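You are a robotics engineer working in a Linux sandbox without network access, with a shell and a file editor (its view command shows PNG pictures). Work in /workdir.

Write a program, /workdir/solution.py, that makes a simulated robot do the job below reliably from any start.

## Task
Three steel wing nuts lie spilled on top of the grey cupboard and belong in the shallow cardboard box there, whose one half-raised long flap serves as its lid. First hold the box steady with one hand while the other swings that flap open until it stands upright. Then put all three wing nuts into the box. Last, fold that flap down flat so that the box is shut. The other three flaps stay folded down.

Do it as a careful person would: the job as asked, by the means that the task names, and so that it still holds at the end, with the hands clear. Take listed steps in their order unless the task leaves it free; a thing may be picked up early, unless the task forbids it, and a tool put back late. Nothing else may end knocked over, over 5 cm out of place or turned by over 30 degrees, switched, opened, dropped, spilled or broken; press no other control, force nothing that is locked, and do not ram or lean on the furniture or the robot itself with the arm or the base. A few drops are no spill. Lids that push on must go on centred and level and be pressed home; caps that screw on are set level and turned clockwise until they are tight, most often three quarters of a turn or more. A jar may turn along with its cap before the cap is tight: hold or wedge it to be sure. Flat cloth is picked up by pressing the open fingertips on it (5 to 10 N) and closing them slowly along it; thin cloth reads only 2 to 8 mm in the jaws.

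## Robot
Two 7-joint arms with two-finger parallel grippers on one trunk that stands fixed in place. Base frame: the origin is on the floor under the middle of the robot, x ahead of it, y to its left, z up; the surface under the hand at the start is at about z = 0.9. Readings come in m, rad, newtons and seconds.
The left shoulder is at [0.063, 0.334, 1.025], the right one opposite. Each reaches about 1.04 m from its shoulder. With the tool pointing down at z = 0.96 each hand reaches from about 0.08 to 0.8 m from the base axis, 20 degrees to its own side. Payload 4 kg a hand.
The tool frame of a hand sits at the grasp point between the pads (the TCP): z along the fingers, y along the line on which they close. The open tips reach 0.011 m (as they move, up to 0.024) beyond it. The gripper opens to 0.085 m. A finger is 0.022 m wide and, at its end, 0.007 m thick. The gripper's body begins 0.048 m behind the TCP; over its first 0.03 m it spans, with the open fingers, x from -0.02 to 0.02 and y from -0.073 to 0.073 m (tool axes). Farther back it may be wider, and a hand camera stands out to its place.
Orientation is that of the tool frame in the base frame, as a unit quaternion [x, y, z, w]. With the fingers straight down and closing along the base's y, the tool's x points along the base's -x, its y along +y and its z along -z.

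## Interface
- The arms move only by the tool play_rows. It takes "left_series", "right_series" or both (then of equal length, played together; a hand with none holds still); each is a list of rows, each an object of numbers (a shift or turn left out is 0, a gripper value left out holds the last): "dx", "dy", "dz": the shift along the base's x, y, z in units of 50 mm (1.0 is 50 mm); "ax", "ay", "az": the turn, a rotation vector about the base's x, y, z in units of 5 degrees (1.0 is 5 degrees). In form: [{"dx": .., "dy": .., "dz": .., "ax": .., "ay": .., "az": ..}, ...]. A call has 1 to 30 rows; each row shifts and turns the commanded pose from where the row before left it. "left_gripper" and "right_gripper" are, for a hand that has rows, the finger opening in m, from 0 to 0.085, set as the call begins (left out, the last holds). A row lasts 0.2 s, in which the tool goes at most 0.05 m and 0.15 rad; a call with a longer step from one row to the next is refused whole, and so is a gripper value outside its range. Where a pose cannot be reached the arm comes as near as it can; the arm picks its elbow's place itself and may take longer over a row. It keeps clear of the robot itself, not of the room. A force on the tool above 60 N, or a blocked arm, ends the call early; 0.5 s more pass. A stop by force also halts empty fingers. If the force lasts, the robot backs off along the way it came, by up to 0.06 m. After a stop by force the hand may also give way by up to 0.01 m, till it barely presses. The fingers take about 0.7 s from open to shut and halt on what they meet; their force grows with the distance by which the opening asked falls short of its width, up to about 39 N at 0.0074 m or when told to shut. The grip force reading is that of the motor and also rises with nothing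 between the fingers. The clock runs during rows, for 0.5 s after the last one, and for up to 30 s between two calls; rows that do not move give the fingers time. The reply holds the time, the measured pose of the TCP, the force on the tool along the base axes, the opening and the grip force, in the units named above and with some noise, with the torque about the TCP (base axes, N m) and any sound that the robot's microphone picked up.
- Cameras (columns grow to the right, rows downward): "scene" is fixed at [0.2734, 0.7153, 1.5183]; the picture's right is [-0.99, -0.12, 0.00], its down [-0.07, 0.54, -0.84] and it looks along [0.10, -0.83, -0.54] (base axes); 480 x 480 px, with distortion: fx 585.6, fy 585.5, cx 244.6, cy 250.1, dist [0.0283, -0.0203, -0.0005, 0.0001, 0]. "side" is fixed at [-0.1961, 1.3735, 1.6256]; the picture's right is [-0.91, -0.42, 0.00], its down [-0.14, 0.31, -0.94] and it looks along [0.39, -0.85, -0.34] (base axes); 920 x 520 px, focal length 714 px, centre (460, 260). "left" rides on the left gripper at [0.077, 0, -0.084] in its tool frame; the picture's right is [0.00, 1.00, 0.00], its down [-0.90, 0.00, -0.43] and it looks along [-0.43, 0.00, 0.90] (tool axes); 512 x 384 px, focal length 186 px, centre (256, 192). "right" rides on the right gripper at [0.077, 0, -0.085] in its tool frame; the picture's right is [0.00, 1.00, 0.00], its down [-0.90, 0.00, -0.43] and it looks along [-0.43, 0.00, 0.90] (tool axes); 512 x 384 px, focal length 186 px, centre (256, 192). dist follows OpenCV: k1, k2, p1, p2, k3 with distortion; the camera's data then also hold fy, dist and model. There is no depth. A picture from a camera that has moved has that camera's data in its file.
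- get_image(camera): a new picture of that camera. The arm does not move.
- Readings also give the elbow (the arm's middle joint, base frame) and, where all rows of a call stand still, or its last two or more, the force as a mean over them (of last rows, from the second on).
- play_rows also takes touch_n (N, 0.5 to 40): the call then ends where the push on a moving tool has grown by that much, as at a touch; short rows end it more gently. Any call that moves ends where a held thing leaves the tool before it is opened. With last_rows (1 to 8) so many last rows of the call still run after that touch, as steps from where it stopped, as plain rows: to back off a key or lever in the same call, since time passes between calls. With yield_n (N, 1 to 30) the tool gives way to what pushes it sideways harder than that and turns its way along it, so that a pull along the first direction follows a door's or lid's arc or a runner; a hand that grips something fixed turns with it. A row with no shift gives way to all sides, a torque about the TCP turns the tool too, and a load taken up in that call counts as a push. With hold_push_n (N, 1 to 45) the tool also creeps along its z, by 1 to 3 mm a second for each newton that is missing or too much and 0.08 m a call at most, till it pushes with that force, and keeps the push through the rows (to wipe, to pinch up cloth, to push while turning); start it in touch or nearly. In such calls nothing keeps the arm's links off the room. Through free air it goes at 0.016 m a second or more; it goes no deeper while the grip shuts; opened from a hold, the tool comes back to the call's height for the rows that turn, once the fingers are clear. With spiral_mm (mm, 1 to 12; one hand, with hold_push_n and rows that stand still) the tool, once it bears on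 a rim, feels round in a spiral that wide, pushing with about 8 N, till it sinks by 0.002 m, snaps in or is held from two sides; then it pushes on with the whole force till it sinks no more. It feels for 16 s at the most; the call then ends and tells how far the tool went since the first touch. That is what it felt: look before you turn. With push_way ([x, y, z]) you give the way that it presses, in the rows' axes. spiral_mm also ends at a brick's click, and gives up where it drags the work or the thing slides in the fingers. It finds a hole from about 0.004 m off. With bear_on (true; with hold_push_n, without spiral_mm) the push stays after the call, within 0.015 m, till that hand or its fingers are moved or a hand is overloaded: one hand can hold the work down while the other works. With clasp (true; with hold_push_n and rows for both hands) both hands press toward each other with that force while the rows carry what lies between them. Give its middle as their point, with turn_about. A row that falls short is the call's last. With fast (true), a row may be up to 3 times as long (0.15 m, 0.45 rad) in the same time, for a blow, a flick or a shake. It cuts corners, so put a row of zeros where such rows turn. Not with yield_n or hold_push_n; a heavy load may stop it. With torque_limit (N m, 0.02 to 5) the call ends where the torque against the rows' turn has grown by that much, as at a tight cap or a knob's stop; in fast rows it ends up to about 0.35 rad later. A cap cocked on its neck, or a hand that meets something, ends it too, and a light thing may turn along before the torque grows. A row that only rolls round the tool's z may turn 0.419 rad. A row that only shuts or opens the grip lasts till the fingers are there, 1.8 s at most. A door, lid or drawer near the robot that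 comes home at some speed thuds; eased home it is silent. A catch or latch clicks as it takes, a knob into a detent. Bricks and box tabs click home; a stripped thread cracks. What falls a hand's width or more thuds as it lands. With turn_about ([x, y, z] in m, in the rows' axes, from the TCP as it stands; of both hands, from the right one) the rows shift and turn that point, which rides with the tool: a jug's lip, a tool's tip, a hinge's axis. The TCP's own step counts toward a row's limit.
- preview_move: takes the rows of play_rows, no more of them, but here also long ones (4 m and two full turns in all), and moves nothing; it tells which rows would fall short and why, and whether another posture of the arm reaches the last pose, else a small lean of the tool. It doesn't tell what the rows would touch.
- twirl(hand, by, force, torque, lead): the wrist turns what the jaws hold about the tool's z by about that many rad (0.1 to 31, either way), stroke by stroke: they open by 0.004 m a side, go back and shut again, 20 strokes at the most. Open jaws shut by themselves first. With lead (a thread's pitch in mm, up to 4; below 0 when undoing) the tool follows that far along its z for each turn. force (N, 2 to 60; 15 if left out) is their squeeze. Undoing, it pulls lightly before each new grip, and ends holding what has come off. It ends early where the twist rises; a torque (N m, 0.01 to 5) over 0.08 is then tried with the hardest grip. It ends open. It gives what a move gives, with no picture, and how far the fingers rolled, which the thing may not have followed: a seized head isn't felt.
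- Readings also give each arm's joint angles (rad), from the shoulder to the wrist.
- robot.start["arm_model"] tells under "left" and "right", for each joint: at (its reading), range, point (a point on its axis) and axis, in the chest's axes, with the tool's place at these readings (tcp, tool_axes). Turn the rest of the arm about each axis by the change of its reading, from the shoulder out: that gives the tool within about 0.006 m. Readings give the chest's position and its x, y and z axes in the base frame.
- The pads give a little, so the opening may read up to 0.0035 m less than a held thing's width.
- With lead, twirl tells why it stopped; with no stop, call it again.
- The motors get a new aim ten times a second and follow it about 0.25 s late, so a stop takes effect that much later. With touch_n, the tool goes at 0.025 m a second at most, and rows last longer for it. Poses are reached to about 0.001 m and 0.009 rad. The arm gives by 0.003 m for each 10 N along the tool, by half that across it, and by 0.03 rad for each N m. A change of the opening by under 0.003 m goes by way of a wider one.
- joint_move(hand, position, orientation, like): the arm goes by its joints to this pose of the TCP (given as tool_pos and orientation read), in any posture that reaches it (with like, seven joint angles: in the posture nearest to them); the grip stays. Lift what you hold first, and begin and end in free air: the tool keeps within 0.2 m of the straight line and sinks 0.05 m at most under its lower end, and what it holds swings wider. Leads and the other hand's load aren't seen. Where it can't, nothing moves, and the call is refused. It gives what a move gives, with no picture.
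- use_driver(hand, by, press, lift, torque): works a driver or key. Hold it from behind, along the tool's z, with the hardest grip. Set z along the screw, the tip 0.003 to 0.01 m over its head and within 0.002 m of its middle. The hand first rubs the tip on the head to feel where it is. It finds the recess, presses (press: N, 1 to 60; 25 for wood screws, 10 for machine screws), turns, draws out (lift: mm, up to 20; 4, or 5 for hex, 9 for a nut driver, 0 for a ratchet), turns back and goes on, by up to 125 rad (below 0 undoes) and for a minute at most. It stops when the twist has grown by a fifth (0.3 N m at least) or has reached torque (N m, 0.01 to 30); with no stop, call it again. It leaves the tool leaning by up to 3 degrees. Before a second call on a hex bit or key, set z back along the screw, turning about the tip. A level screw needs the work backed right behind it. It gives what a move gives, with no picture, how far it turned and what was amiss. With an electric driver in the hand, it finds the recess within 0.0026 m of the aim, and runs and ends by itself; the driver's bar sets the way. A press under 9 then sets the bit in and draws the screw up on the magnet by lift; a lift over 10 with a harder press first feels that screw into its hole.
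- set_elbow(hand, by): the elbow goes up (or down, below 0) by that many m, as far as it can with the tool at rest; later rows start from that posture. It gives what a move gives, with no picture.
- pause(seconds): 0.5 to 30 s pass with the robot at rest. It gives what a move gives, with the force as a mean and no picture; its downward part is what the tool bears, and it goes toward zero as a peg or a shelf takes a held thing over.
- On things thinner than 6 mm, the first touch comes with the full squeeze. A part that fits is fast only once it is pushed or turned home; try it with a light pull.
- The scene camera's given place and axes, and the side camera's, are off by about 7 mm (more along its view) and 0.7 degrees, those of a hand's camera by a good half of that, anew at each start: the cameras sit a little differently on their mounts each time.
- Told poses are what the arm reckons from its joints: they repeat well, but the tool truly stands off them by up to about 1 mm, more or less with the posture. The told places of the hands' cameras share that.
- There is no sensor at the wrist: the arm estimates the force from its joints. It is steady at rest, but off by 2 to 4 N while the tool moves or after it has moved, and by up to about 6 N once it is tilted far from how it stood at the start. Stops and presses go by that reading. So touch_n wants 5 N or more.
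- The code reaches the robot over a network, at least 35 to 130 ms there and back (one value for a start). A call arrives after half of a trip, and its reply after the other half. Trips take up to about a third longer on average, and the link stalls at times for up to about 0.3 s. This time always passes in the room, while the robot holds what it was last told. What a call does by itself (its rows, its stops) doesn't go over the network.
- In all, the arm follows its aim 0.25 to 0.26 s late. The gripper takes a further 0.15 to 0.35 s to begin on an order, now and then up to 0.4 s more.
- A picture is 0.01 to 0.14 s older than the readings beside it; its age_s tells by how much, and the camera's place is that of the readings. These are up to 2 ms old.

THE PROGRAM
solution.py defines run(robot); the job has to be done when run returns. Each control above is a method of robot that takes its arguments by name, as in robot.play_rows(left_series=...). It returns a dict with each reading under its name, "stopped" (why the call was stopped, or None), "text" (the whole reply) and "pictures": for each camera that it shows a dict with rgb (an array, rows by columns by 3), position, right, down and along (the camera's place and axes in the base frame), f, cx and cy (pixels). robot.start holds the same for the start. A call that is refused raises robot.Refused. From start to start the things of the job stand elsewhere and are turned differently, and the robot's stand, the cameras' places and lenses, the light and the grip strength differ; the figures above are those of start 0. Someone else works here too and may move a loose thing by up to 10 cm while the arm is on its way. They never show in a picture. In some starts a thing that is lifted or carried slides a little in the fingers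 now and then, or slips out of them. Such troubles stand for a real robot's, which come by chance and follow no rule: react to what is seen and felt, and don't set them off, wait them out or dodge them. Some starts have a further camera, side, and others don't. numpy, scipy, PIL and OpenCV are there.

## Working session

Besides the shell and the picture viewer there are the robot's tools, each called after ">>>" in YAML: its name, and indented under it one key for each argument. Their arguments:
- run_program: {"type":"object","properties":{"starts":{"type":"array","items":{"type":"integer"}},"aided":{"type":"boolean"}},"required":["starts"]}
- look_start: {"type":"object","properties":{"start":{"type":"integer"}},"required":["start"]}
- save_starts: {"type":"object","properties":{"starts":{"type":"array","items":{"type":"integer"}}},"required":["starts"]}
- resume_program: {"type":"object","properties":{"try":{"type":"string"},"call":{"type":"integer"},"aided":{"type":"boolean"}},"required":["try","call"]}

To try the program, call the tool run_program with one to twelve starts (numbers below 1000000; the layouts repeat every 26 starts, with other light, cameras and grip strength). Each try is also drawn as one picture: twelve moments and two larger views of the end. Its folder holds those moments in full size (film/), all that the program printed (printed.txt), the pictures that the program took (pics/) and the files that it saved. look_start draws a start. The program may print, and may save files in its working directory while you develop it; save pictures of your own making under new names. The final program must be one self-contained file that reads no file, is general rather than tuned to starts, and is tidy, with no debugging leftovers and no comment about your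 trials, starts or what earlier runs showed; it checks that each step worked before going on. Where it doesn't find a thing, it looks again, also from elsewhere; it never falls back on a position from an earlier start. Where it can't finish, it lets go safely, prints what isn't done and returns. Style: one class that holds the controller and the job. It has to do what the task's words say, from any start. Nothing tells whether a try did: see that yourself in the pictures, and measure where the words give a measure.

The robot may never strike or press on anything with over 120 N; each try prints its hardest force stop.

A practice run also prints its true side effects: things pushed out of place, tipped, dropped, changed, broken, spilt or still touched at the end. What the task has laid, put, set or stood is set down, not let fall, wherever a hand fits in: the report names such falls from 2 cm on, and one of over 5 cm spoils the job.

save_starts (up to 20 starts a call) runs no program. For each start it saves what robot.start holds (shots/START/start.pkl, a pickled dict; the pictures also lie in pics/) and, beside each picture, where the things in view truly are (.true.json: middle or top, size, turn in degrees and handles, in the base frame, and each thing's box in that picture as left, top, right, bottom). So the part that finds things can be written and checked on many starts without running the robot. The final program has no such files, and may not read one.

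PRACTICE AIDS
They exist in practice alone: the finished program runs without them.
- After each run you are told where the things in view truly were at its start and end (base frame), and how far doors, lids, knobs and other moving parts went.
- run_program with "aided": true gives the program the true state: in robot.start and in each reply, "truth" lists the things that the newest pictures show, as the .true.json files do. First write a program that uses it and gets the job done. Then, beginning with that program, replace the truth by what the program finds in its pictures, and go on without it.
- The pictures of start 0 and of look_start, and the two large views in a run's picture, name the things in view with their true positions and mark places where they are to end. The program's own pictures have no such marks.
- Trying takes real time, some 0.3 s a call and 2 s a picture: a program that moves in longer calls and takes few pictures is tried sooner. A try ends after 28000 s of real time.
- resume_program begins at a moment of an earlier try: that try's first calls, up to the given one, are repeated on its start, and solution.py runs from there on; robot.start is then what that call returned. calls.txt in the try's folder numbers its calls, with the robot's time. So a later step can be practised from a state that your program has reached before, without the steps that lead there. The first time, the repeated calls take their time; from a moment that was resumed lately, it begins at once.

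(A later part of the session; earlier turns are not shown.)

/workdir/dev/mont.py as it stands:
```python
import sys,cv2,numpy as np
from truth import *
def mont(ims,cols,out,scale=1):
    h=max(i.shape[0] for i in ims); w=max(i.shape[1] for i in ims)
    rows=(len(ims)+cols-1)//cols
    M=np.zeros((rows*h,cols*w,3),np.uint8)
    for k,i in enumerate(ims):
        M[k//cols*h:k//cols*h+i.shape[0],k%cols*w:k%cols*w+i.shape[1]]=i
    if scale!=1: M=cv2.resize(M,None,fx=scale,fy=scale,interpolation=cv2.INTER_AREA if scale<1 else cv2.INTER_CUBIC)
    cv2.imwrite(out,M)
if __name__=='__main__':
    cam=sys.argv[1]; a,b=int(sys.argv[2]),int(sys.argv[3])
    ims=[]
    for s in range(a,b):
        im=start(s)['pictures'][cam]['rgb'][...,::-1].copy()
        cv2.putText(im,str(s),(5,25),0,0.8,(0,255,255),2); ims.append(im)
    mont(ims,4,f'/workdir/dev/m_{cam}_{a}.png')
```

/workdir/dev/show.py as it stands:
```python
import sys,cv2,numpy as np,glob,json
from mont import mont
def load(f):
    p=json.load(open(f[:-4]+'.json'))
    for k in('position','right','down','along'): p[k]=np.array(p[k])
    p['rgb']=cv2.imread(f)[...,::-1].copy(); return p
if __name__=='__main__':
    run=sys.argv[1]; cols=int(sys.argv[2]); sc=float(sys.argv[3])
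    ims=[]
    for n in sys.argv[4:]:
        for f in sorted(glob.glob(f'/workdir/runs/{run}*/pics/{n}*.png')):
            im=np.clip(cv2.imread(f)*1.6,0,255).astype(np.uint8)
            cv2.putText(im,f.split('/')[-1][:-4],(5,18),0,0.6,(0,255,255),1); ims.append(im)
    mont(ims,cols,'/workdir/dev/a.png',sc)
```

```bash
cd /workdir/dev; cat > core.py <<'E'
"""Open a cardboard box, put three wing nuts into it and shut it again.

A pose is [x, y, z, lean x, lean y, yaw]: the TCP, the angle by which the fingers point
away from straight down toward the base's x and y, and the hand's turn about the vertical.
The box frame lies on the cupboard under the box's middle, with x toward the lid's hinge.
"""
import itertools

import cv2
import numpy as np
from scipy import ndimage
from scipy.optimize import minimize
from scipy.spatial.transform import Rotation

DEG = np.pi / 180
SIDE = {"left": 1, "right": -1}
OTHER = {"left": "right", "right": "left"}
CORNERS = np.array(list(itertools.product((-1, 1), repeat=3)))

# The robot.
OPEN = 0.085
WRIST_TO_TCP, UPPER_ARM, FOREARM = 0.31, 0.421, 0.314
PARK = np.array([0.28, 0.33, 1.20, 0, 0, 35 * DEG])
LOOKOUTS = [
    {"left": [0.36, 0.04, 1.20, 10 * DEG, 0, 0], "right": [0.36, -0.27, 1.20, 10 * DEG, 0, -15 * DEG]},
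    {"left": [0.52, 0.13, 1.20, 15 * DEG, 0, 0], "right": [0.50, -0.20, 1.20, 15 * DEG, 0, -5 * DEG]},
    {"left": [0.50, 0.31, 1.20, 15 * DEG, 0, 20 * DEG]},
    {"left": [0.34, 0.28, 1.20, 5 * DEG, 0, 20 * DEG], "right": [0.36, -0.08, 1.20, 10 * DEG, 0, 0]},
]

# The things of the job.
TABLE_Z = 0.9
BOX_X, BOX_Y, BOX_TOP, BOX_FLOOR = 0.105, 0.2125, 0.079, 0.008
HINGE_X, HINGE_Z, FLAP, CARD = 0.103, 0.077, 0.096, 0.004
UPRIGHT, SHUT = -2 * DEG, 90 * DEG
NUTS, NUT_SPAN, NUT_HUB = 3, 0.038, 0.012


class GiveUp(Exception):
    """A step of the job cannot be done."""


class WingNutJob:
    def __init__(self, robot):
        self.robot = robot
        self.state = dict(robot.start)
        self.shoulder = {
            hand: np.add(robot.start["chest position"], robot.start["arm_model"][hand]["point"][1]) for hand in SIDE}
        self.camera_shift = {hand: np.zeros(3) for hand in SIDE}
        self.grey = {}
        self.box = None                     # x, y, yaw, lid angle from upright
        self.clutter = np.zeros((0, 3))     # points on the other things on the cupboard
        self.obstacles = self.clutter
        self.packed = []                    # where nuts were set down, in the box frame

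    # ------------------------------------------------------------------ geometry

    @staticmethod
    def axes(pose):
        """The tool's axes, as columns."""
        lean = Rotation.from_rotvec([pose[4], -pose[3], 0])
        return (lean * Rotation.from_rotvec([0, 0, pose[5]])).as_matrix() * [-1, 1, -1]

    def backed_off(self, pose, distance):
        return pose - np.r_[distance * self.axes(pose)[:, 2], 0, 0, 0]

    @staticmethod
    def finger_reach(width):
        """How far the fingertips stand beyond the TCP at this opening."""
        return np.sqrt(0.0575 ** 2 - (width / 2 - 0.0055) ** 2) - 0.033

    def hand_blocks(self, width):
        """Middles and half sizes of blocks that enclose the hand, in the tool frame."""
        tip, pad = self.finger_reach(width), width / 2
        finger = [(-0.011, 0.011, pad, pad + 0.008, tip - 0.012, tip),
                  (-0.011, 0.011, pad, pad + 0.015, tip - 0.036, tip - 0.012),
                  (-0.019, 0.019, pad - 0.012, max(pad + 0.033, 0.047), -0.04, tip - 0.036),
                  (-0.02, 0.02, 0, 0.064 + 0.11 * width, -0.095, -0.04)]
        mirrored = [(x0, x1, -y1, -y0, z0, z1) for x0, x1, y0, y1, z0, z1 in finger]
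        body = [(-0.033, 0.033, -0.04, 0.04, -0.095, -0.062),
                (-0.045, 0.045, -0.045, 0.045, -0.36, -0.09),
                (-0.06, -0.03, -0.02, 0.02, -0.13, -0.08),
                (0.058, 0.092, -0.022, 0.022, -0.118, -0.076),
                (0.035, 0.102, -0.022, 0.022, -0.125, -0.09),
                (0.03, 0.092, -0.047, 0.047, -0.165, -0.13)]
        limits = np.reshape(finger + mirrored + body, (-1, 3, 2))
        return limits.mean(2), np.diff(limits)[..., 0] / 2

    def tips_at(self, point, turn, width):
        """The pose with this lean and yaw that has the pads round the point and their lowest corner at its height."""
        axes = self.axes(np.r_[0, 0, 0, turn])
        reach = self.finger_reach(width)
        tcp = point - axes[:, 2] * (reach - 0.006)
        tcp[2] = point[2] - axes[2, 2] * reach + abs(axes[2, 0]) * 0.011 + abs(axes[2, 1]) * (width / 2 + 0.007)
        return np.r_[tcp, turn]

    def from_box(self, points, box=None):
        x, y, yaw = (self.box if box is None else box)[:3]
        cos, sin = np.cos(yaw), np.sin(yaw)
        return np.asarray(points) @ [[cos, sin, 0], [-sin, cos, 0], [0, 0, 1]] + [x, y, TABLE_Z]

    def to_box(self, points):
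        x, y, yaw = self.box[:3]
        cos, sin = np.cos(yaw), np.sin(yaw)
        return (np.asarray(points) - [x, y, TABLE_Z]) @ [[cos, -sin, 0], [sin, cos, 0], [0, 0, 1]]

    def box_turn(self, lean_x, lean_y, yaw):
        """A lean and yaw given in the box frame, in the base frame."""
        cos, sin = np.cos(self.box[2]), np.sin(self.box[2])
        return np.array([cos * lean_x - sin * lean_y, sin * lean_x + cos * lean_y, yaw + self.box[2]])

    @staticmethod
    def on_lid(angle, out, y, off):
        """The point so far out from the hinge and so far off the lid's outer side, in the box frame."""
        return [HINGE_X - out * np.sin(angle) + off * np.cos(angle), y, HINGE_Z + out * np.cos(angle) + off * np.sin(angle)]

    def box_surface(self):
        """Points on the box's walls, its folded flaps and its lid."""
        xs, ys = np.linspace(-BOX_X, BOX_X, 29), np.linspace(-BOX_Y, BOX_Y, 57)
        heights = np.linspace(0.012, BOX_TOP - CARD, 7)
        points = [(x, y, z) for x in xs[[0, -1]] for y in ys for z in heights]
        points += [(x, y, z) for x in xs for y in ys[[0, -1]] for z in heights]
        points += [(x, y, BOX_TOP) for x in np.linspace(-BOX_X, FLAP - HINGE_X, 13) for y in ys]
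        points += [(x, side * y, BOX_TOP - CARD) for x in xs[13:] for side in (-1, 1)
                   for y in np.linspace(BOX_Y - FLAP - CARD / 2, BOX_Y, 13)]
        points += [self.on_lid(self.box[3], out, y, -CARD / 2) for out in np.linspace(0, FLAP, 13) for y in ys]
        return self.from_box(points)

    @staticmethod
    def between(start, goal, step, turn):
        """Evenly spaced poses after the start, up to the goal."""
        change = goal - start
        angle = np.linalg.norm(change[3:5]) + abs(change[5])
        count = int(np.ceil(max(np.linalg.norm(change[:3]) / step, angle / turn, 1)))
        return [start + change * k / count for k in range(1, count + 1)]

    def clearance(self, path, width, points=None):
        """The least distance between the hand and the obstacles along a path of poses."""
        points = self.obstacles if points is None else points
        middles, halves = self.hand_blocks(width)
        poses = [path[0]] + [p for a, b in zip(path, path[1:]) for p in self.between(a, b, 0.02, 0.2)]
        least = 0.05
        for pose in poses:
            local = (points - pose[:3]) @ self.axes(pose)
            local = local[(np.abs(local[:, 0] - 0.02) < 0.11) & (np.abs(local[:, 1]) < 0.105) & (local[:, 2] < 0.06)]
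            if len(local):
                outside = np.maximum(np.abs(local[:, None] - middles) - halves, 0)
                least = min(least, np.sqrt((outside ** 2).sum(2).min()))
            if least == 0:
                break
        return least

    def comfortable(self, hand, pose):
        """Whether the arm reaches the pose with the elbow up and the wrist short of its stops."""
        pointing = self.axes(pose)[:, 2]
        wrist = pose[:3] - WRIST_TO_TCP * pointing - self.shoulder[hand]
        distance, bearing = np.linalg.norm(wrist), np.arctan2(wrist[1], wrist[0])
        if not 0.27 < distance < 0.715:
            return False
        bend = np.arccos((FOREARM ** 2 + distance ** 2 - UPPER_ARM ** 2) / (2 * FOREARM * distance))
        slope = np.arcsin(wrist[2] / distance) - bend
        forearm = [np.cos(slope) * np.cos(bearing), np.cos(slope) * np.sin(bearing), np.sin(slope)]
        return np.dot(forearm, pointing) > np.cos(1.98) and 0.2 < SIDE[hand] * (pose[5] - bearing) < 5.5

    # ------------------------------------------------------------------ motion

    def pose(self, hand):
        axes = Rotation.from_quat(self.state[f"{hand}_orientation"]).as_matrix()
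        lean = axes[:2, 2] / np.sinc(np.arccos(np.clip(-axes[2, 2], -1, 1)) / np.pi)
        level = Rotation.from_rotvec([-lean[1], lean[0], 0]).apply(axes[:, 1])
        yaw = SIDE[hand] * np.arctan2(-level[0], level[1])
        return np.r_[self.state[f"{hand}_tool_pos"], lean, SIDE[hand] * ((yaw + np.pi / 2) % (2 * np.pi) - np.pi / 2)]

    def width(self, hand):
        return self.state[f"{hand}_gripper_width"]

    def rows(self, hand, path, step, turn):
        rows, last = [], self.pose(hand)
        for goal in path:
            for pose in self.between(last, np.asarray(goal), step, turn):
                spin = Rotation.from_matrix(self.axes(pose) @ self.axes(last).T).as_rotvec()
                values = np.r_[(pose[:3] - last[:3]) / 0.05, spin / (5 * DEG)]
                rows.append(dict(zip(("dx", "dy", "dz", "ax", "ay", "az"), values.tolist())))
                last = pose
        return rows

    def play(self, series, opening=None, **options):
        """Play rows for one hand or both; returns why they were stopped, or None."""
        count = max(len(rows) for rows in series.values())
        series = {hand: rows + [{"dz": 0}] * (count - len(rows)) for hand, rows in series.items()}
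        if opening is not None:
            options.update({f"{hand}_gripper": float(np.clip(opening, 0, OPEN)) for hand in series})
        for first in range(0, count, 30):
            chunk = {f"{hand}_series": rows[first:first + 30] for hand, rows in series.items()}
            self.state.update(self.robot.play_rows(**chunk, **options))
            if self.state["stopped"]:
                break
        return self.state["stopped"]

    def move(self, hand, path, opening=None, step=0.035, **options):
        return self.play({hand: self.rows(hand, path, step, 0.13)}, opening, **options)

    def grip(self, hand, opening, **options):
        return self.play({hand: [{"dz": 0}] * 5}, opening, **options)

    def reachable(self, hand, path):
        rows = self.rows(hand, path, 0.5, 1.0)
        return f"{hand} hand would fall short" not in self.robot.preview_move(**{f"{hand}_series": rows})

    def route(self, hand, start, goal, width):
        """The lowest clear path between two poses: straight, or up, across and down. None if there is none."""
        margin = min(0.012, self.clearance([start], width) - 0.002, self.clearance([goal], width) - 0.002)
        paths = [[goal]]
        for height in TABLE_Z + np.array([0.13, 0.17, 0.22, 0.27, 0.31]):
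            rise = [[p + [0, 0, lift, 0, 0, 0], self.backed_off(p, lift / -self.axes(p)[2, 2])]
                    for p, lift in ((p, max(height - p[2], 0)) for p in (start, goal))]
            paths += [[up, down, goal] for up, down in itertools.product(*rise)]
        for path in paths:
            if (all(self.comfortable(hand, p) for p in path[:-1] if not np.allclose(p, start))
                    and self.clearance([start] + path, width) > max(margin, 0)):
                return path
        return None

    def travel(self, goals, opening=None):
        """Take one hand or both to these poses, clear of the box and the other things."""
        series = {}
        for hand, goal in goals.items():
            start, goal = self.pose(hand), np.asarray(goal, float)
            path = self.route(hand, start, goal, max(self.width(hand), opening or 0))
            if path is None:
                path = [np.r_[p[:2], max(p[2], PARK[2]), p[3:]] for p in (self.backed_off(start, 0.03), goal)] + [goal]
            series[hand] = self.rows(hand, path, 0.04, 0.13)
        stopped = self.play(series, opening)
        return not stopped and all(np.linalg.norm(self.pose(hand)[:3] - goal[:3]) < 0.005 for hand, goal in goals.items())

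    def park(self, *hands):
        goals = {hand: PARK * [1, SIDE[hand], 1, 1, 1, SIDE[hand]] for hand in hands}
        goals = {hand: goal for hand, goal in goals.items() if np.abs(self.pose(hand) - goal).max() > 0.02}
        if goals:
            self.travel(goals)

    # ------------------------------------------------------------------ pictures

    @staticmethod
    def project(view, points):
        """Pixel coordinates of points, with (0, 0) at the first pixel's middle; far outside for points behind."""
        local = (np.asarray(points) - view["position"]) @ np.array([view["right"], view["down"], view["along"]]).T
        pixels = view["f"] * local[..., :2] / np.maximum(local[..., 2:], 0.005) + [view["cx"] - 0.5, view["cy"] - 0.5]
        return pixels.astype(np.float32)

    def sample(self, view, image, points):
        """The image's values at a 2-D array of points; 0 outside the picture."""
        return cv2.remap(image, self.project(view, points), None, cv2.INTER_LINEAR)

    def outline(self, view, solids):
        """The picture's cover, from 0 to 1, by convex solids given by their corners."""
        mask = np.zeros(view["rgb"].shape[:2], np.uint8)
        for corners in solids:
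            pixels = np.clip(self.project(view, corners), -2000, 2000)
            cv2.fillConvexPoly(mask, cv2.convexHull((pixels * 16).astype(np.int32)), 255, cv2.LINE_AA, 4)
        return mask * np.float32(1 / 255)

    def box_solids(self, box):
        body = CORNERS * [BOX_X, BOX_Y, HINGE_Z / 2] + [0, 0, HINGE_Z / 2]
        lid = [self.on_lid(box[3], FLAP * (1 + a) / 2, (BOX_Y - CARD / 2) * b, CARD / 2 * c) for a, b, c in CORNERS]
        return [self.from_box(body, box), self.from_box(lid, box)]

    @staticmethod
    def colours(rgb, blur):
        """Log brightness, yellowness and redness of each pixel."""
        logs = np.log(cv2.GaussianBlur(rgb.astype(np.float32), (0, 0), blur) + 2)
        return logs @ np.float32([[1 / 3, 0.5, 1], [1 / 3, 0.5, -1], [1 / 3, -1, 0]])

    def calibrate(self, hand):
        """Take the cupboard's grey from the first picture, and the camera's place from the open pads in it."""
        view, pose, pad = self.robot.start["pictures"][hand], self.pose(hand), self.width(hand) / 2
        axes = self.axes(pose)
        top = np.stack(np.meshgrid(np.arange(0.35, 0.65, 0.01), np.arange(-0.25, 0.3, 0.01), TABLE_Z), -1)[:, :, 0]
        seen = self.sample(view, self.colours(view["rgb"], 1), top).reshape(-1, 3)
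        seen = seen[(seen[:, 1] < 0.3) & (seen[:, 0] > np.percentile(seen[:, 0], 90) - 0.7)]
        self.grey[hand] = np.median(seen, 0)

        edges = []      # points on the pads' edges, each with the way toward its brighter side
        for side in (-1, 1):
            edges += [([0.0097, side * (pad + 0.002), z], [0, side, 0]) for z in np.linspace(-0.025, 0.008, 12)]
            edges += [([0.0097, side * (pad + y), -0.027], [0, 0, 1]) for y in np.linspace(0.003, 0.006, 5)]
            edges += [([x, side * (pad + 0.0003), 0.01], [0, -side, 1]) for x in np.linspace(-0.008, 0.009, 5)]
            edges += [([0.0097, side * (pad + y), 0.01], [0, 0, 1.5]) for y in np.linspace(0.0008, 0.0015, 3)]
        points, across = np.transpose(edges, (1, 0, 2))
        pairs = np.vstack([points + 0.0008 * across, points - 0.0008 * across])
        blue = np.log(cv2.GaussianBlur(view["rgb"][..., 2].astype(np.float32), (0, 0), 0.7) + 4)
        shift = np.zeros(3)
        for spacing, count in ((0.0012, 13), (0.0002, 6)):
            shifts = shift + spacing * np.array(list(itertools.product(range(-count, count + 1), repeat=3)))
            values = self.sample(view, blue, pose[:3] + (pairs - shifts[:, None]) @ axes.T)
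            contrast = np.tanh(values[:, :len(edges)] - values[:, len(edges):]).mean(1)
            shift = shifts[contrast.argmax()]
        if contrast.max() > 0.4:
            self.camera_shift[hand] = shift

    def look(self, hand):
        """A new picture from a hand, with its colours relative to the cupboard and the part no hand covers."""
        view = dict(self.robot.get_image(camera=hand)["pictures"][hand], hand=hand)
        view["position"] = view["position"] + self.axes(self.pose(hand)) @ self.camera_shift[hand]
        solids = []
        for name in SIDE:
            pose = self.pose(name)
            for middle, half in zip(*self.hand_blocks(self.width(name))):
                corners = pose[:3] + (middle + CORNERS * half) @ self.axes(pose).T
                ahead = (corners - view["position"]) @ view["along"] > 0.015
                if ahead.sum() >= 4 and (name != hand or middle[0] < 0.01):
                    solids.append(corners[ahead])
        view["free"] = 1 - cv2.dilate(self.outline(view, solids), np.ones((7, 7)))
        view["colours"] = self.colours(view["rgb"], 0.8) - self.grey[hand]
        return view

    # ------------------------------------------------------------------ finding things

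    @staticmethod
    def cardboard(view):
        """Per pixel: 1 for cardboard, -1 for what lies behind it, 0 for what may stand in front."""
        yellow, red = view["colours"][..., 1], view["colours"][..., 2]
        vote = np.clip((yellow - 0.58) / 0.1, -1, 1)
        vote[(yellow > 0.58) & (red < 0.18 * yellow)] = -1
        vote[red > 0.45 * yellow + 0.1] = 0
        return vote * view["free"]

    def find_box(self, views):
        """Fit the box's place, turn and lid angle to the cardboard in the views. Returns whether it matches."""
        votes = [self.cardboard(view) for view in views]
        scale = np.array([0.01, 0.01, 0.05, 0.15])

        def misfit(scaled):
            solids = self.box_solids(scaled * scale)
            return -sum(np.vdot(self.outline(view, solids), vote) for view, vote in zip(views, votes))

        def refine(guess, size):
            simplex = guess / scale + size * np.vstack([np.zeros(4), np.eye(4)])
            options = {"initial_simplex": simplex, "xatol": 0.02, "fatol": 2, "maxfev": 300}
            return minimize(misfit, simplex[0], method="Nelder-Mead", options=options).x * scale

        box = self.box
        if box is None:
            plane = np.stack(np.meshgrid(np.arange(0.25, 0.95, 0.01), np.arange(-0.55, 0.55, 0.01), TABLE_Z + BOX_TOP), -1)[:, :, 0]
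            seen = sum(self.sample(view, vote, plane) for view, vote in zip(views, votes)) > 0.5
            if not seen.any():
                return False
            box = np.r_[np.median(plane[seen], 0)[:2], 0, 45 * DEG]
        box = refine(box, 2)
        box = min((np.r_[box[:3], lid] for lid in np.arange(-20, 91, 5) * DEG), key=lambda b: misfit(b / scale))
        box = refine(box, 0.4)
        covered = sum(np.vdot(self.outline(view, self.box_solids(box)), np.abs(vote)) for view, vote in zip(views, votes))
        self.match = -misfit(box / scale) / max(covered, 3000)
        if self.match < 0.7:
            return False
        self.box = box
        self.obstacles = np.vstack([self.box_surface(), self.clutter])
        return True

    def find_clutter(self, views):
        pass

    def find_nuts(self, views):
        return []

    def measure_nut(self, view, nut):
        return None

    def survey(self):
        """Look over the cupboard from several places; finds the box and the other things, returns the loose nuts."""
        views = []
        for goals in LOOKOUTS:
            self.travel(goals, OPEN)
            views += [self.look(hand) for hand in goals]
        if not self.find_box(views):
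            self.box, last = None, self.box
            if not self.find_box(views):
                self.box = last
                raise GiveUp("the box was not found")
        self.find_clutter(views)
        return self.find_nuts(views)

    def look_at_box(self, hand):
        """Look at the whole box and its lid from in front. Returns whether it was seen."""
        self.travel({hand: np.r_[self.from_box([-0.16, 0.06 * SIDE[hand], 0.29]), self.box_turn(25 * DEG, 0, 0)]})
        return self.find_box([self.look(hand)])

    # ------------------------------------------------------------------ the lid

    def lid_pose(self, angle, off, lean, edge):
        """The right hand's pose with its shut fingertips' far (-1) or near (1) edge so far off the lid."""
        turn = self.box_turn(lean, 0, 0)
        tip = self.axes(np.r_[0, 0, 0, turn]) @ [0.011 * edge, 0, self.finger_reach(0)]
        return np.r_[self.from_box(self.on_lid(angle, FLAP - 0.019, -0.1, off)) - tip, turn]

    def hold_box(self):
        """Grip the box's near upper edge with the left hand and bear down on it. Returns whether it holds."""
        lean, width = 40 * DEG, 0.04
        turn = self.box_turn(lean, 0, 90 * DEG)
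        for _ in range(4):
            before = self.box
            tips = self.from_box([width / 2 * np.cos(lean) - BOX_X - 0.003, 0.11, BOX_TOP - width / 2 * np.sin(lean)])
            hold = self.backed_off(np.r_[tips, turn], self.finger_reach(width))
            self.travel({"left": hold + [-0.01, 0, 0.04, 0, 0, 0]}, width)
            if self.find_box([self.look("right")]) and np.abs(self.box - before)[:2].max() < 0.008:
                break
        else:
            return False
        self.move("left", [hold + [0, 0, 0.01, 0, 0, 0]], step=0.01)
        touched = self.move("left", [hold - [0, 0, 0.012, 0, 0, 0]], step=0.0015, touch_n=6)
        if not touched or self.pose("left")[2] > hold[2] + 0.008:
            return False
        self.grip("left", width - 0.009, hold_push_n=12, push_way=[0, 0, -1], bear_on=True)
        return self.state["left_wrist_force"][2] > 6

    def let_go_of_box(self):
        self.move("left", [self.pose("left") + [-0.012, 0, 0.045, 0, 0, 0]], 0.045, step=0.012)

    def open_lid(self):
        """Hold the box with the left hand while the right pushes the lid upright from below."""
        beyond = 0
        for _ in range(4):
            self.look_at_box("right")
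            if self.hold_box():
                break
            self.let_go_of_box()
        else:
            raise GiveUp("the box could not be held")
        for _ in range(4):
            start = self.box[3]
            under = self.lid_pose(start, -0.016, 45 * DEG, -1)
            self.travel({"right": self.backed_off(under, 0.07)}, 0)
            self.move("right", [under], step=0.015)
            arc = np.linspace(start, UPRIGHT - beyond, 12)
            self.move("right", [self.lid_pose(a, -CARD / 2, 45 * DEG, -1) for a in arc], touch_n=20)
            self.move("right", [self.backed_off(self.pose("right"), 0.05)], step=0.02)
            if self.look_at_box("right") and self.box[3] < 4 * DEG:
                self.let_go_of_box()
                return
            beyond = np.clip(beyond + self.box[3] - UPRIGHT, 0, 20 * DEG)
        raise GiveUp("the lid does not stand upright")

    def shut_lid(self):
        """Draw the lid down from behind with the right hand's fingertips and press it flat."""
        self.park("left")
        for attempt in range(5):
            if not self.look_at_box("right"):
                self.survey()
                self.park("left")
            if attempt and self.box[3] > 82 * DEG:
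                return
            start = min(self.box[3], 70 * DEG)
            behind = self.lid_pose(start, 0.023, 30 * DEG, 1)
            self.travel({"right": self.backed_off(behind, 0.05)}, 0)
            self.move("right", [behind], step=0.008, touch_n=8)
            arc = np.linspace(start, 80 * DEG, 18)
            self.move("right", [self.lid_pose(a, CARD / 2, 30 * DEG, 1) for a in arc], touch_n=15)
            self.move("right", [self.lid_pose(SHUT, -0.008, 30 * DEG, 1)], step=0.0015, touch_n=7 + 4 * attempt)
            self.move("right", [self.pose("right") + [0, 0, 0.05, 0, 0, 0]], step=0.015)
        raise GiveUp("the lid does not stay shut")

    # ------------------------------------------------------------------ the nuts

    def plan_grasp(self, hand, nut, others):
        """The best clear grasp of a nut [x, y, z under it, wing direction]: its pose and opening, or None."""
        now = self.pose(hand)
        near = self.obstacles[np.linalg.norm(self.obstacles[:, :2] - nut[:2], axis=1) < 0.25]
        near = np.vstack([near] + [other[:3] + [r * np.cos(other[3]), r * np.sin(other[3]), 0.012]
                                   for other in others for r in (-0.018, 0, 0.018)])
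        options = []
        for askew, penalty in ((0, 0), (15, 1), (-15, 1), (30, 3), (-30, 3), (90, 6), (78, 8), (102, 8), (45, 9), (-45, 9)):
            taken = max(NUT_HUB, NUT_SPAN * abs(np.sin(askew * DEG)) + 0.004)
            for half_turns, lean, roll in itertools.product(range(-2, 3), (0, 12, -12, 24, -24), (0, 8, -8)):
                yaw = nut[3] + askew * DEG + half_turns * np.pi
                if not -60 * DEG < SIDE[hand] * yaw < 240 * DEG:
                    continue
                tilt = DEG * np.array([lean * np.cos(yaw) - roll * np.sin(yaw), lean * np.sin(yaw) + roll * np.cos(yaw)])
                pose = self.tips_at(nut[:3] + [0, 0, 0.002], np.r_[tilt, yaw], NUT_SPAN if askew > 60 else NUT_HUB)
                cost = penalty + abs(lean) / 8 + abs(roll) / 3 + abs(yaw) / 2 + np.abs(pose - now)[3:].sum()
                options.append((cost, pose, taken + 0.02))
        best, best_cost = None, np.inf
        for cost, pose, opening in sorted(options, key=lambda option: option[0]):
            if cost >= best_cost:
                break
            path = [pose, self.backed_off(pose, 0.11)]
            if all(self.comfortable(hand, p) for p in path):
                room = self.clearance(path, opening, near)
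                cost += 1000 * max(0.016 - room, 0)
                if room > 0.002 and cost < best_cost:
                    best, best_cost = (pose, opening), cost
        return best

    def plan_drop(self, hand, width):
        """The best pose for setting a nut on the box's floor, away from those there, or None."""
        now, options = self.pose(hand), []
        places = itertools.product((0.03, 0.042, 0.054), np.linspace(-0.06, 0.06, 11))
        turns = itertools.product((0, 10, 20), (0, 12, -12, 24, -24), (0, 12, 180))
        for (x, y), (lean_x, lean_y, yaw) in itertools.product(places, turns):
            turn = self.box_turn(lean_x * DEG, lean_y * DEG, SIDE[hand] * yaw * DEG)
            crowding = sum(max(0.035 + width / 2 - np.hypot(x - px, y - py), 0) for px, py in self.packed)
            cost = (lean_x + abs(lean_y)) / 8 + abs(turn[2] - now[5]) + (yaw > 90) * 3 + 400 * crowding - 60 * abs(y)
            options.append((cost, [x, y, BOX_FLOOR], turn))
        best, best_cost = None, np.inf
        near = self.obstacles[np.abs(self.to_box(self.obstacles)[:, 1]) < 0.22]
        for cost, place, turn in sorted(options, key=lambda option: option[0]):
            if cost >= best_cost:
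                break
            pose = self.tips_at(self.from_box(place), turn, width)
            path = [pose, self.backed_off(pose, 0.11)]
            if all(self.comfortable(hand, p) for p in path):
                room = self.clearance(path, width + 0.012, near)
                cost += 1500 * max(0.01 - room, 0)
                if room > 0.003 and cost < best_cost:
                    best, best_cost = pose, cost
        return best

    def holding(self, hand):
        return 0.004 < self.width(hand) < NUT_SPAN + 0.005

    def pick(self, hand, nut, others):
        """Close in on a nut, looking again just above it, and lift it. Returns whether the hand has it."""
        for _ in range(5):
            plan = self.plan_grasp(hand, nut, others)
            if plan is None:
                return False
            grasp, opening = plan
            hover = self.backed_off(grasp, 0.06)
            change = np.abs(hover - self.pose(hand))
            if change[:3].max() < 0.008 and change[3:].max() < 0.2 and abs(self.width(hand) - opening) < 0.008:
                break
            self.travel({hand: hover}, opening)
            nut = self.measure_nut(self.look(hand), nut)
            if nut is None:
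                return False
        else:
            return False
        self.move(hand, [self.backed_off(grasp, 0.035)], opening, step=0.012)
        self.move(hand, [grasp], step=0.005, touch_n=8)
        if self.pose(hand)[2] < grasp[2] + 0.004:
            self.grip(hand, 0)
            if self.holding(hand):
                self.move(hand, [self.backed_off(grasp, 0.03)], step=0.01)
                if self.holding(hand):
                    return True
            self.grip(hand, opening)
        self.move(hand, [hover], step=0.015)
        return False

    def place(self, hand):
        """Carry the held nut into the box and set it down on its floor. Returns whether it got there."""
        for _ in range(4):
            before, width = self.box, self.width(hand)
            drop = self.plan_drop(hand, width)
            if drop is None:
                raise GiveUp("the hand does not fit into the box")
            above = self.backed_off(drop, 0.11)
            self.travel({hand: above})
            if not self.holding(hand):
                return False
            self.move(hand, [self.backed_off(drop, 0.025)], step=0.012, touch_n=10)
            if self.holding(hand):
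                self.move(hand, [drop], step=0.003, touch_n=6)
            held, down = self.holding(hand), self.pose(hand)[2] < drop[2] + 0.018
            if held and down:
                self.grip(hand, self.width(hand) + 0.014)
                self.packed.append(self.to_box(drop[:3])[:2])
            self.move(hand, [above], step=0.02)
            if down or not held:
                return held
            self.look_at_box(hand)
        raise GiveUp("the way into the box is blocked")

    def pack_nuts(self, nuts):
        for _ in range(12):
            if len(self.packed) >= NUTS:
                return
            if not nuts:
                nuts = self.survey()
                continue
            nut, nuts = nuts[0], nuts[1:]
            for hand in sorted(SIDE, key=lambda name: -SIDE[name] * nut[1]):
                if self.plan_grasp(hand, nut, nuts) is not None and self.plan_drop(hand, NUT_HUB) is not None:
                    self.park(OTHER[hand])
                    if not (self.pick(hand, nut, nuts) and self.place(hand)):
                        nuts = []
                    break

    # ------------------------------------------------------------------ the job

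    def run(self):
        try:
            for hand in SIDE:
                self.calibrate(hand)
            self.survey()
            self.open_lid()
            self.pack_nuts(self.survey())
            self.shut_lid()
        except (GiveUp, self.robot.Refused) as reason:
            print(f"Not done: {reason}.")
        self.park(*SIDE)


def run(robot):
    WingNutJob(robot).run()
E
cat > hooks.py <<'E'


# ---- development hooks
import pickle, time, traceback
np.set_printoptions(precision=3, suppress=True, linewidth=200)
class Dev(WingNutJob):
    n = 0
    truth = {}
    def note(self, r):
        T = r.get("truth")
        if T: self.truth = T
    def log(self, *a):
        print("%6.1f" % self.state["t"], *a)
    def tb(self):
        if not self.truth: return ""
        b = [t for t in self.truth if t["name"] == "sample carton" and "centre" in t]
        l = [t["now"] for t in self.truth if "front flap" in t["name"]]
        return (b[0]["centre"][:2], b[0]["yaw"] - 90, l) if b else l
    def play(self, series, opening=None, **o):
        r = super().play(series, opening, **o)
        self.note(self.state)
        txt = self.state["text"]
        extra = [l for l in txt.split("\n") if l.startswith("heard") or "short" in l]
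        for h in series:
            self.log("  play", h, len(series[h]), opening, o.get("touch_n"), self.pose(h) / [1, 1, 1, DEG, DEG, DEG], "w", self.width(h), "F", self.state[h + "_wrist_force"], "J", np.round(self.state[h + "_joint angles"], 1), (r or "")[:110], extra)
        return r
    def look(self, hand):
        real = self.robot.get_image
        v = super().look(hand)
        Dev.n += 1
        self.log("look", Dev.n, hand)
        if SAVE:
            keep = {k: x for k, x in v.items() if k not in ("colours",)}
            keep["free"] = (v["free"] * 255).astype(np.uint8)
            import inspect
            pickle.dump(dict(view=keep, grey=self.grey[hand], truth=self.robot.truth, box=self.box, by=inspect.stack()[1].function, poses={h: self.pose(h) for h in SIDE}, widths={h: self.width(h) for h in SIDE}, packed=list(self.packed)), open("v%03d.pkl" % Dev.n, "wb"))
        if self.robot.truth: self.truth = self.robot.truth
        return v
    def find_box(self, views, *a, **k):
        t = time.process_time(); r = super().find_box(views, *a, **k)
        self.log("box", r, len(views), None if self.box is None else self.box / [1, 1, DEG, DEG], "match %.2f" % self.match, "true", self.tb(), "%.1fs" % (time.process_time() - t))
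        return r
    def plan_grasp(self, hand, nut, others):
        t = time.process_time(); r = super().plan_grasp(hand, nut, others)
        self.log("grasp", hand, nut / [1, 1, 1, DEG], r and (r[0] / [1, 1, 1, DEG, DEG, DEG], round(r[1], 3), round(self.clearance([r[0], self.backed_off(r[0], .11)], r[1]), 3)), "%.1fs" % (time.process_time() - t))
        return r
    def plan_drop(self, hand, width):
        t = time.process_time(); r = super().plan_drop(hand, width)
        self.log("drop", hand, width, None if r is None else (self.to_box(r[:3]), r[3:] / DEG, round(self.clearance([r, self.backed_off(r, .11)], width + .012), 3)), "%.1fs" % (time.process_time() - t))
        return r
    def route(self, *a):
        r = super().route(*a)
        if r is None: self.log("NO ROUTE", a[0], a[1], a[2])
        return r
    def true_nuts(self):
        return [np.array([*t["centre"][:2], t["foot_top_z"][0], t["yaw"] * DEG]) for t in self.truth if t["name"] == "wing nut"]
    def find_nuts(self, views):
        if not CHEAT:
            t = time.process_time(); r = super().find_nuts(views)
            self.log("nuts", [n / [1, 1, 1, DEG] for n in r], "%.1fs" % (time.process_time() - t)); return r
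        N = [n for n in self.true_nuts() if n[2] > 0.95 or (np.abs(self.to_box(n[:3])[:2]) > [BOX_X, BOX_Y]).any()]
        for n in N: n[3] = (n[3] + np.pi / 2) % np.pi - np.pi / 2
        return sorted(N, key=lambda n: n[1])
    def measure_nut(self, view, nut, *a):
        if not CHEAT:
            t = time.process_time(); r = super().measure_nut(view, nut, *a)
            self.log("nut", None if r is None else r / [1, 1, 1, DEG], "%.1fs" % (time.process_time() - t)); return r
        n = min(self.true_nuts(), key=lambda n: np.linalg.norm(n[:2] - nut[:2]))
        n[3] = (n[3] + np.pi / 2) % np.pi - np.pi / 2
        return n if np.linalg.norm(n[:2] - nut[:2]) < 0.12 else None
    def find_clutter(self, views):
        if not CHEAT:
            t = time.process_time(); super().find_clutter(views)
            self.log("clutter", len(self.clutter), "%.1fs" % (time.process_time() - t)); return
        P = []
        for t in self.robot.start["truth"]:
            if t["name"] in ("measuring jug", "glue remover spray"):
                g = np.stack(np.meshgrid(*[np.linspace(-1, 1, 9)] * 3), -1).reshape(-1, 3) * np.array(t["size"])[[1, 0, 2]] / 2
                if "jug" in t["name"]: g[:, 0] *= np.where(g[:, 1] < -0.04, 0.2, 1)
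                P.append(g + t["centre"])
        self.clutter = np.vstack(P); self.obstacles = np.vstack([self.box_surface(), self.clutter])
    def place(self, hand):
        r = super().place(hand)
        self.log("PLACED", r)
        if CHEAT: self.look(hand)
        return r
    def pick(self, *a):
        r = super().pick(*a); self.log("PICKED", r, self.width(a[0])); return r

class Spy:
    def __init__(self, r): self._r = r; self.truth = r.start.get("truth")
    def __getattr__(self, k): return getattr(self._r, k)
    def get_image(self, **k):
        r = self._r.get_image(**k); self.truth = r.get("truth"); return r

def run(robot):
    Dev(Spy(robot)).run()
E
cat > build.sh <<'E'
#!/bin/bash
# build.sh CHEAT SAVE  -> dev build ; build.sh final -> clean
cd /workdir/dev
if [ "$1" = final ]; then cp core.py ../solution.py; else cat core.py hooks.py > ../solution.py; echo "CHEAT, SAVE = $1, $2" >> ../solution.py; fi
python3 -c "import ast;ast.parse(open('/workdir/solution.py').read())"
E
chmod +x build.sh; ./build.sh 1 1
python3 - <<'E'
from show import *
p=load('/workdir/runs/003_start10/pics/003_right.png')
g=p['rgb'][:,185:215].astype(float).mean((1,2)); r=150+np.argmin(np.diff(g[150:200]))+1
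ray=p['along']+p['down']*(r-192)/p['f']; print('wall foot',r,p['position']+ray*(-p['position'][2])/ray[2])
g=p['rgb'][:,245:320].astype(float).mean((1,2)); r=255+np.argmin(np.diff(g[255:290]))+1
ray=p['along']+p['down']*(r-192)/p['f']; print('back edge',r,p['position']+ray*(.9-p['position'][2])/ray[2])
E
```

```text
wall foot 174 [ 0.80447477 -0.19605103  0.        ]
back edge 267 [ 0.79541133 -0.19780621  0.9       ]
```

>>> run_program:
  starts: [1]
  aided: true

```text
start 1: the program ran to its end; ended at 152 s after 85 calls; force stops 0; side effects: none; picture: runs/005_start1/film.png
truly, at the start (base frame, m): sample carton middle [0.56, -0.148, 0.937], turned 90.0 degrees; sample carton front flap middle [0.629, -0.148, 1.011], turned to 45.0 degrees (shut 90.0, open 0.0); wing nut middle [0.427, -0.152, 0.91], turned 92.0 degrees; sample carton top [0.56, -0.148, 0.908], turned 90.0 degrees; wing nut middle [0.492, 0.119, 0.91], turned 168.0 degrees; wing nut middle [0.394, 0.081, 0.91], turned 61.0 degrees; glue remover spray trigger middle [0.62, 0.173, 1.08], turned to -0.0 degrees (shut 0.0, open 20.0); sample carton back flap middle [0.504, -0.148, 0.982], turned to 84.0 degrees (shut 90.0, open 0.0); sample carton right flap middle [0.56, 0.015, 0.972], turned to 89.4 degrees (shut 90.0, open 0.0); sample carton left flap middle [0.56, -0.311, 0.972], turned to 89.4 degrees (shut 90.0, open 0.0); measuring jug middle [0.43, 0.303, 0.972], turned -90.0 degrees; glue remover spray middle [0.62, 0.143, 1.012], turned -90.0 degrees; lid middle [0.45, 0.482, 1.115], turned -90.0 degrees; gear oil bottle middle [0.45, 0.482, 1.011], turned -90.0 degrees
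truly, at the end (base frame, m): sample carton middle [0.562, -0.148, 0.937], turned 90.0 degrees; sample carton front flap middle [0.618, -0.149, 0.977], turned to 90.6 degrees (shut 90.0, open 0.0); wing nut middle [0.608, -0.113, 0.918], turned 90.0 degrees; sample carton top [0.562, -0.148, 0.908], turned 90.0 degrees; wing nut middle [0.596, -0.206, 0.919], turned 79.0 degrees; wing nut middle [0.605, -0.19, 0.918], turned 11.0 degrees; lid middle [0.45, 0.482, 1.115], turned -90.0 degrees; measuring jug middle [0.43, 0.303, 0.972], turned -90.0 degrees; gear oil bottle middle [0.45, 0.482, 1.011], turned -90.0 degrees; sample carton left flap middle [0.562, -0.311, 0.972], turned to 90.1 degrees (shut 90.0, open 0.0); sample carton back flap middle [0.507, -0.148, 0.977], turned to 90.4 degrees (shut 90.0, open 0.0); glue remover spray trigger middle [0.62, 0.173, 1.08], turned to -0.0 degrees (shut 0.0, open 20.0); glue remover spray middle [0.62, 0.143, 1.012], turned -90.0 degrees; funnel middle [0.63, 0.402, 0.962], turned -90.0 degrees
truly, parts that move: sample carton front flap turns from 90 (shut) to 0 (open) degrees: 45 at the start, -3.5 to 90.6 on the way, 90.6 at the end; glue remover spray trigger turns from 0 (shut) to 20 (open) degrees: -0 at the start, -0 to -0 on the way, -0 at the end; sample carton back flap turns from 90 (shut) to 0 (open) degrees: 84 at the start, 84 to 90.6 on the way, 90.4 at the end; sample carton right flap turns from 90 (shut) to 0 (open) degrees: 89.4 at the start, 89.4 to 90.4 on the way, 90.1 at the end; sample carton left flap turns from 90 (shut) to 0 (open) degrees: 89.4 at the start, 89.4 to 90.4 on the way, 90.1 at the end
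  -0.117] w 0.0372 F [-1.9, 0.8, 1.1] J [ 0.4  1.  -0.9  0.5  0.4  1.5  2.3]  []
 116.6   play left 8 None 10 [  0.595  -0.192   0.962   0.066 -24.126  -0.234] w 0.0372 F [-1.8, 0.8, 0.4] J [ 0.4  1.1 -0.9  0.6  0.5  1.3  2.3]  []
 118.8   play left 9 None 6 [  0.595  -0.2     0.948   0.066 -24.014  -0.234] w 0.0372 F [-0.9, 0.1, 1.6] J [ 0.4  1.1 -0.9  0.6  0.5  1.3  2.3] stopped in row 8 (left hand): the force on the tool changed by as much as was asked; the commanded pose now li []
 121.0   play left 5 0.051199999999999996 None [  0.595  -0.199   0.948  -0.049 -24.013  -0.234] w 0.0511 F [-0.8, -0.3, 0.9] J [ 0.4  1.1 -0.9  0.6  0.5  1.3  2.3]  []
 123.0   play left 6 None None [  0.595  -0.158   1.04    0.066 -24.014  -0.234] w 0.0511 F [-0.3, 0.4, -0.4] J [ 0.4  1.  -0.9  0.5  0.5  1.5  2.3]  []
 123.0 PLACED True
 123.0 look 23 left
 126.9   play left 16 None None [ 0.279  0.33   1.199  0.066 -0.581 35.529] w 0.0511 F [1.0, 0.0, -0.3] J [-0.9 -0.3 -0.6  1.5 -0.2  1.8  2.8]  []
 129.4   play right 9 None None [ 0.405 -0.209  1.191 25.069 -0.282 -0.235] w 0.0511 F [-2.6, -1.7, 0.2] J [ 1.6 -0.3  0.8  1.7  0.5  1.4  2.3]  []
 129.4 look 24 right
 129.4 box True 1 [ 0.566 -0.149 -0.348  4.113] match 0.98 true ([0.562, -0.148], 0.0, [-3.5]) 0.0s
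 133.4   play right 7 0 None [ 0.659 -0.249  1.125 30.269 -0.063 -0.237] w 0.0 F [-1.4, -1.3, 0.5] J [ 0.4  0.3  0.4  1.3 -0.1  1.   3.1]  []
 136.7   play right 7 None 8 [ 0.684 -0.251  1.082 29.657  0.14  -0.356] w 0.0 F [-2.0, -0.7, 0.2] J [ 0.4  0.4  0.3  1.4 -0.1  0.9  3.1]  []
 142.2   play right 18 None 15 [ 0.59  -0.25   1.018 30.127 -0.526 -0.237] w 0.0 F [-1.1, -0.1, 2.7] J [0.4 0.3 0.3 1.8 0.1 0.6 2.9]  []
 145.9   play right 16 None 7 [ 0.589 -0.25   1.004 30.158 -0.21  -0.356] w 0.0 F [-1.3, 1.0, 2.1] J [0.4 0.3 0.2 1.8 0.1 0.5 2.9] stopped in row 15 (right hand): the force on the tool changed by as much as was asked; the commanded pose now  ['heard: thud']
 148.0   play right 4 None None [ 0.589 -0.25   1.053 30.158 -0.21  -0.356] w 0.0 F [-0.5, -0.3, 0.0] J [0.4 0.2 0.2 1.7 0.1 0.7 2.9]  []
 149.8   play right 6 None None [ 0.405 -0.209  1.19  24.957 -0.218 -0.47 ] w 0.0 F [-1.3, -1.7, 0.9] J [ 0.5 -0.2  0.   1.6  0.2  1.3  2.6]  []
 149.8 look 25 right
 149.8 box True 1 [ 0.565 -0.15  -0.308 93.908] match 0.96 true ([0.562, -0.148], 0.0, [90.6]) 0.1s
 152.2   play right 8 None None [  0.281  -0.329   1.199  -0.04    0.253 -35.275] w 0.0 F [0.7, -0.3, 0.1] J [ 0.3 -0.2  0.2  1.6  0.   1.8  2.4]  []
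```

```bash
cd /workdir; grep -v "look " runs/005_start1/printed.txt | grep -E "box|grasp|drop|PICK|PLACE|ROUTE|stopped|thud|short" | cut -c1-215 | sed 's/stopped in row/STOP/; s/the force on the tool changed.*line//' | head -50
```

```text
   8.2 box True 7 [ 0.562 -0.149  0.037 49.711] match 0.94 true ([0.56, -0.148], 0.0, [45.0]) 0.2s
   9.9 box True 1 [ 0.564 -0.15   0.193 49.941] match 0.98 true ([0.56, -0.148], 0.0, [45.0]) 0.0s
  14.5 box True 1 [ 0.564 -0.149  0.208 49.834] match 0.98 true ([0.56, -0.148], 0.0, [45.0]) 0.0s
  19.0   play left 15 None 6 [ 0.457 -0.04   0.983 40.381  0.091 90.259] w 0.0403 F [-1.1, -0.9, 4.0] J [ 0.9  0.4 -0.2  1.8  1.   0.9 -0.2] STOP 11 (left hand): the force on the tool changed by as much as
  31.4 box True 1 [ 0.565 -0.149 -0.487 -3.047] match 0.99 true ([0.562, -0.149], 0.0, [-3.5]) 0.0s
  44.0 box True 7 [ 0.565 -0.15  -0.141  3.702] match 0.97 true ([0.562, -0.148], 0.0, [-3.5]) 0.2s
  44.0 grasp right [  0.427  -0.152   0.9   -88.   ] (array([ 0.423, -0.152,  0.927, 11.993,  0.419,  2.   ]), np.float64(0.062), np.float64(0.02)) 0.0s
  44.0 drop right 0.012 (array([0.039, 0.036, 0.034]), array([10.   , -0.025, -0.141]), np.float64(0.011)) 0.1s
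  45.7 grasp right [  0.427  -0.152   0.9   -88.   ] (array([ 0.423, -0.152,  0.927, 11.993,  0.419,  2.   ]), np.float64(0.062), np.float64(0.02)) 0.0s
  47.6 grasp right [  0.427  -0.152   0.9   -88.   ] (array([ 0.423, -0.152,  0.927, 11.993,  0.419,  2.   ]), np.float64(0.062), np.float64(0.02)) 0.0s
  55.2 PICKED True 0.0372
  55.2 drop right 0.0372 (array([0.039, 0.036, 0.033]), array([10.   , -0.025, -0.141]), np.float64(0.009)) 0.4s
  68.3 PLACED True
  68.3 grasp left [ 0.394  0.081  0.9   61.   ] (array([ 0.391,  0.079,  0.928, 10.286,  6.18 , 31.   ]), np.float64(0.043), np.float64(0.025)) 0.0s
  68.3 drop left 0.012 (array([ 0.039, -0.032,  0.036]), array([  9.971, -12.024,  -0.141]), np.float64(0.005)) 0.4s
  72.1 grasp left [ 0.394  0.081  0.9   61.   ] (array([ 0.391,  0.079,  0.928, 10.286,  6.18 , 31.   ]), np.float64(0.043), np.float64(0.025)) 0.0s
  75.3 grasp left [ 0.394  0.081  0.9   61.   ] (array([ 0.391,  0.079,  0.928, 10.286,  6.18 , 31.   ]), np.float64(0.043), np.float64(0.025)) 0.0s
  82.9 PICKED True 0.0139
  82.9 drop left 0.0139 (array([ 0.039, -0.032,  0.036]), array([  9.971, -12.024,  -0.141]), np.float64(0.005)) 0.4s
  96.2 PLACED True
  96.2 grasp left [  0.492   0.119   0.9   -12.   ] (array([ 0.492,  0.119,  0.925,  0.   ,  0.   , 78.   ]), np.float64(0.062), np.float64(0.017)) 0.0s
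  96.2 drop left 0.012 (array([ 0.03 , -0.052,  0.036]), array([ -0.059, -24.   ,  -0.141]), np.float64(0.004)) 0.4s
  96.2 grasp left [  0.492   0.119   0.9   -12.   ] (array([ 0.492,  0.119,  0.925,  0.   ,  0.   , 78.   ]), np.float64(0.062), np.float64(0.017)) 0.0s
 101.2 grasp left [  0.492   0.119   0.9   -12.   ] (array([ 0.492,  0.119,  0.925,  0.   ,  0.   , 78.   ]), np.float64(0.062), np.float64(0.017)) 0.0s
 108.2 PICKED True 0.0372
 108.2 drop left 0.0372 (array([ 0.03 , -0.053,  0.039]), array([ -0.059, -24.   ,  -0.141]), np.float64(0.004)) 0.3s
 118.8   play left 9 None 6 [  0.595  -0.2     0.948   0.066 -24.014  -0.234] w 0.0372 F [-0.9, 0.1, 1.6] J [ 0.4  1.1 -0.9  0.6  0.5  1.3  2.3] STOP 8 (left hand): the force on the tool changed by as much
 123.0 PLACED True
 129.4 box True 1 [ 0.566 -0.149 -0.348  4.113] match 0.98 true ([0.562, -0.148], 0.0, [-3.5]) 0.0s
 145.9   play right 16 None 7 [ 0.589 -0.25   1.004 30.158 -0.21  -0.356] w 0.0 F [-1.3, 1.0, 2.1] J [0.4 0.3 0.2 1.8 0.1 0.5 2.9] STOP 15 (right hand): the force on the tool changed by as much as was aske
 149.8 box True 1 [ 0.565 -0.15  -0.308 93.908] match 0.96 true ([0.562, -0.148], 0.0, [90.6]) 0.1s
```

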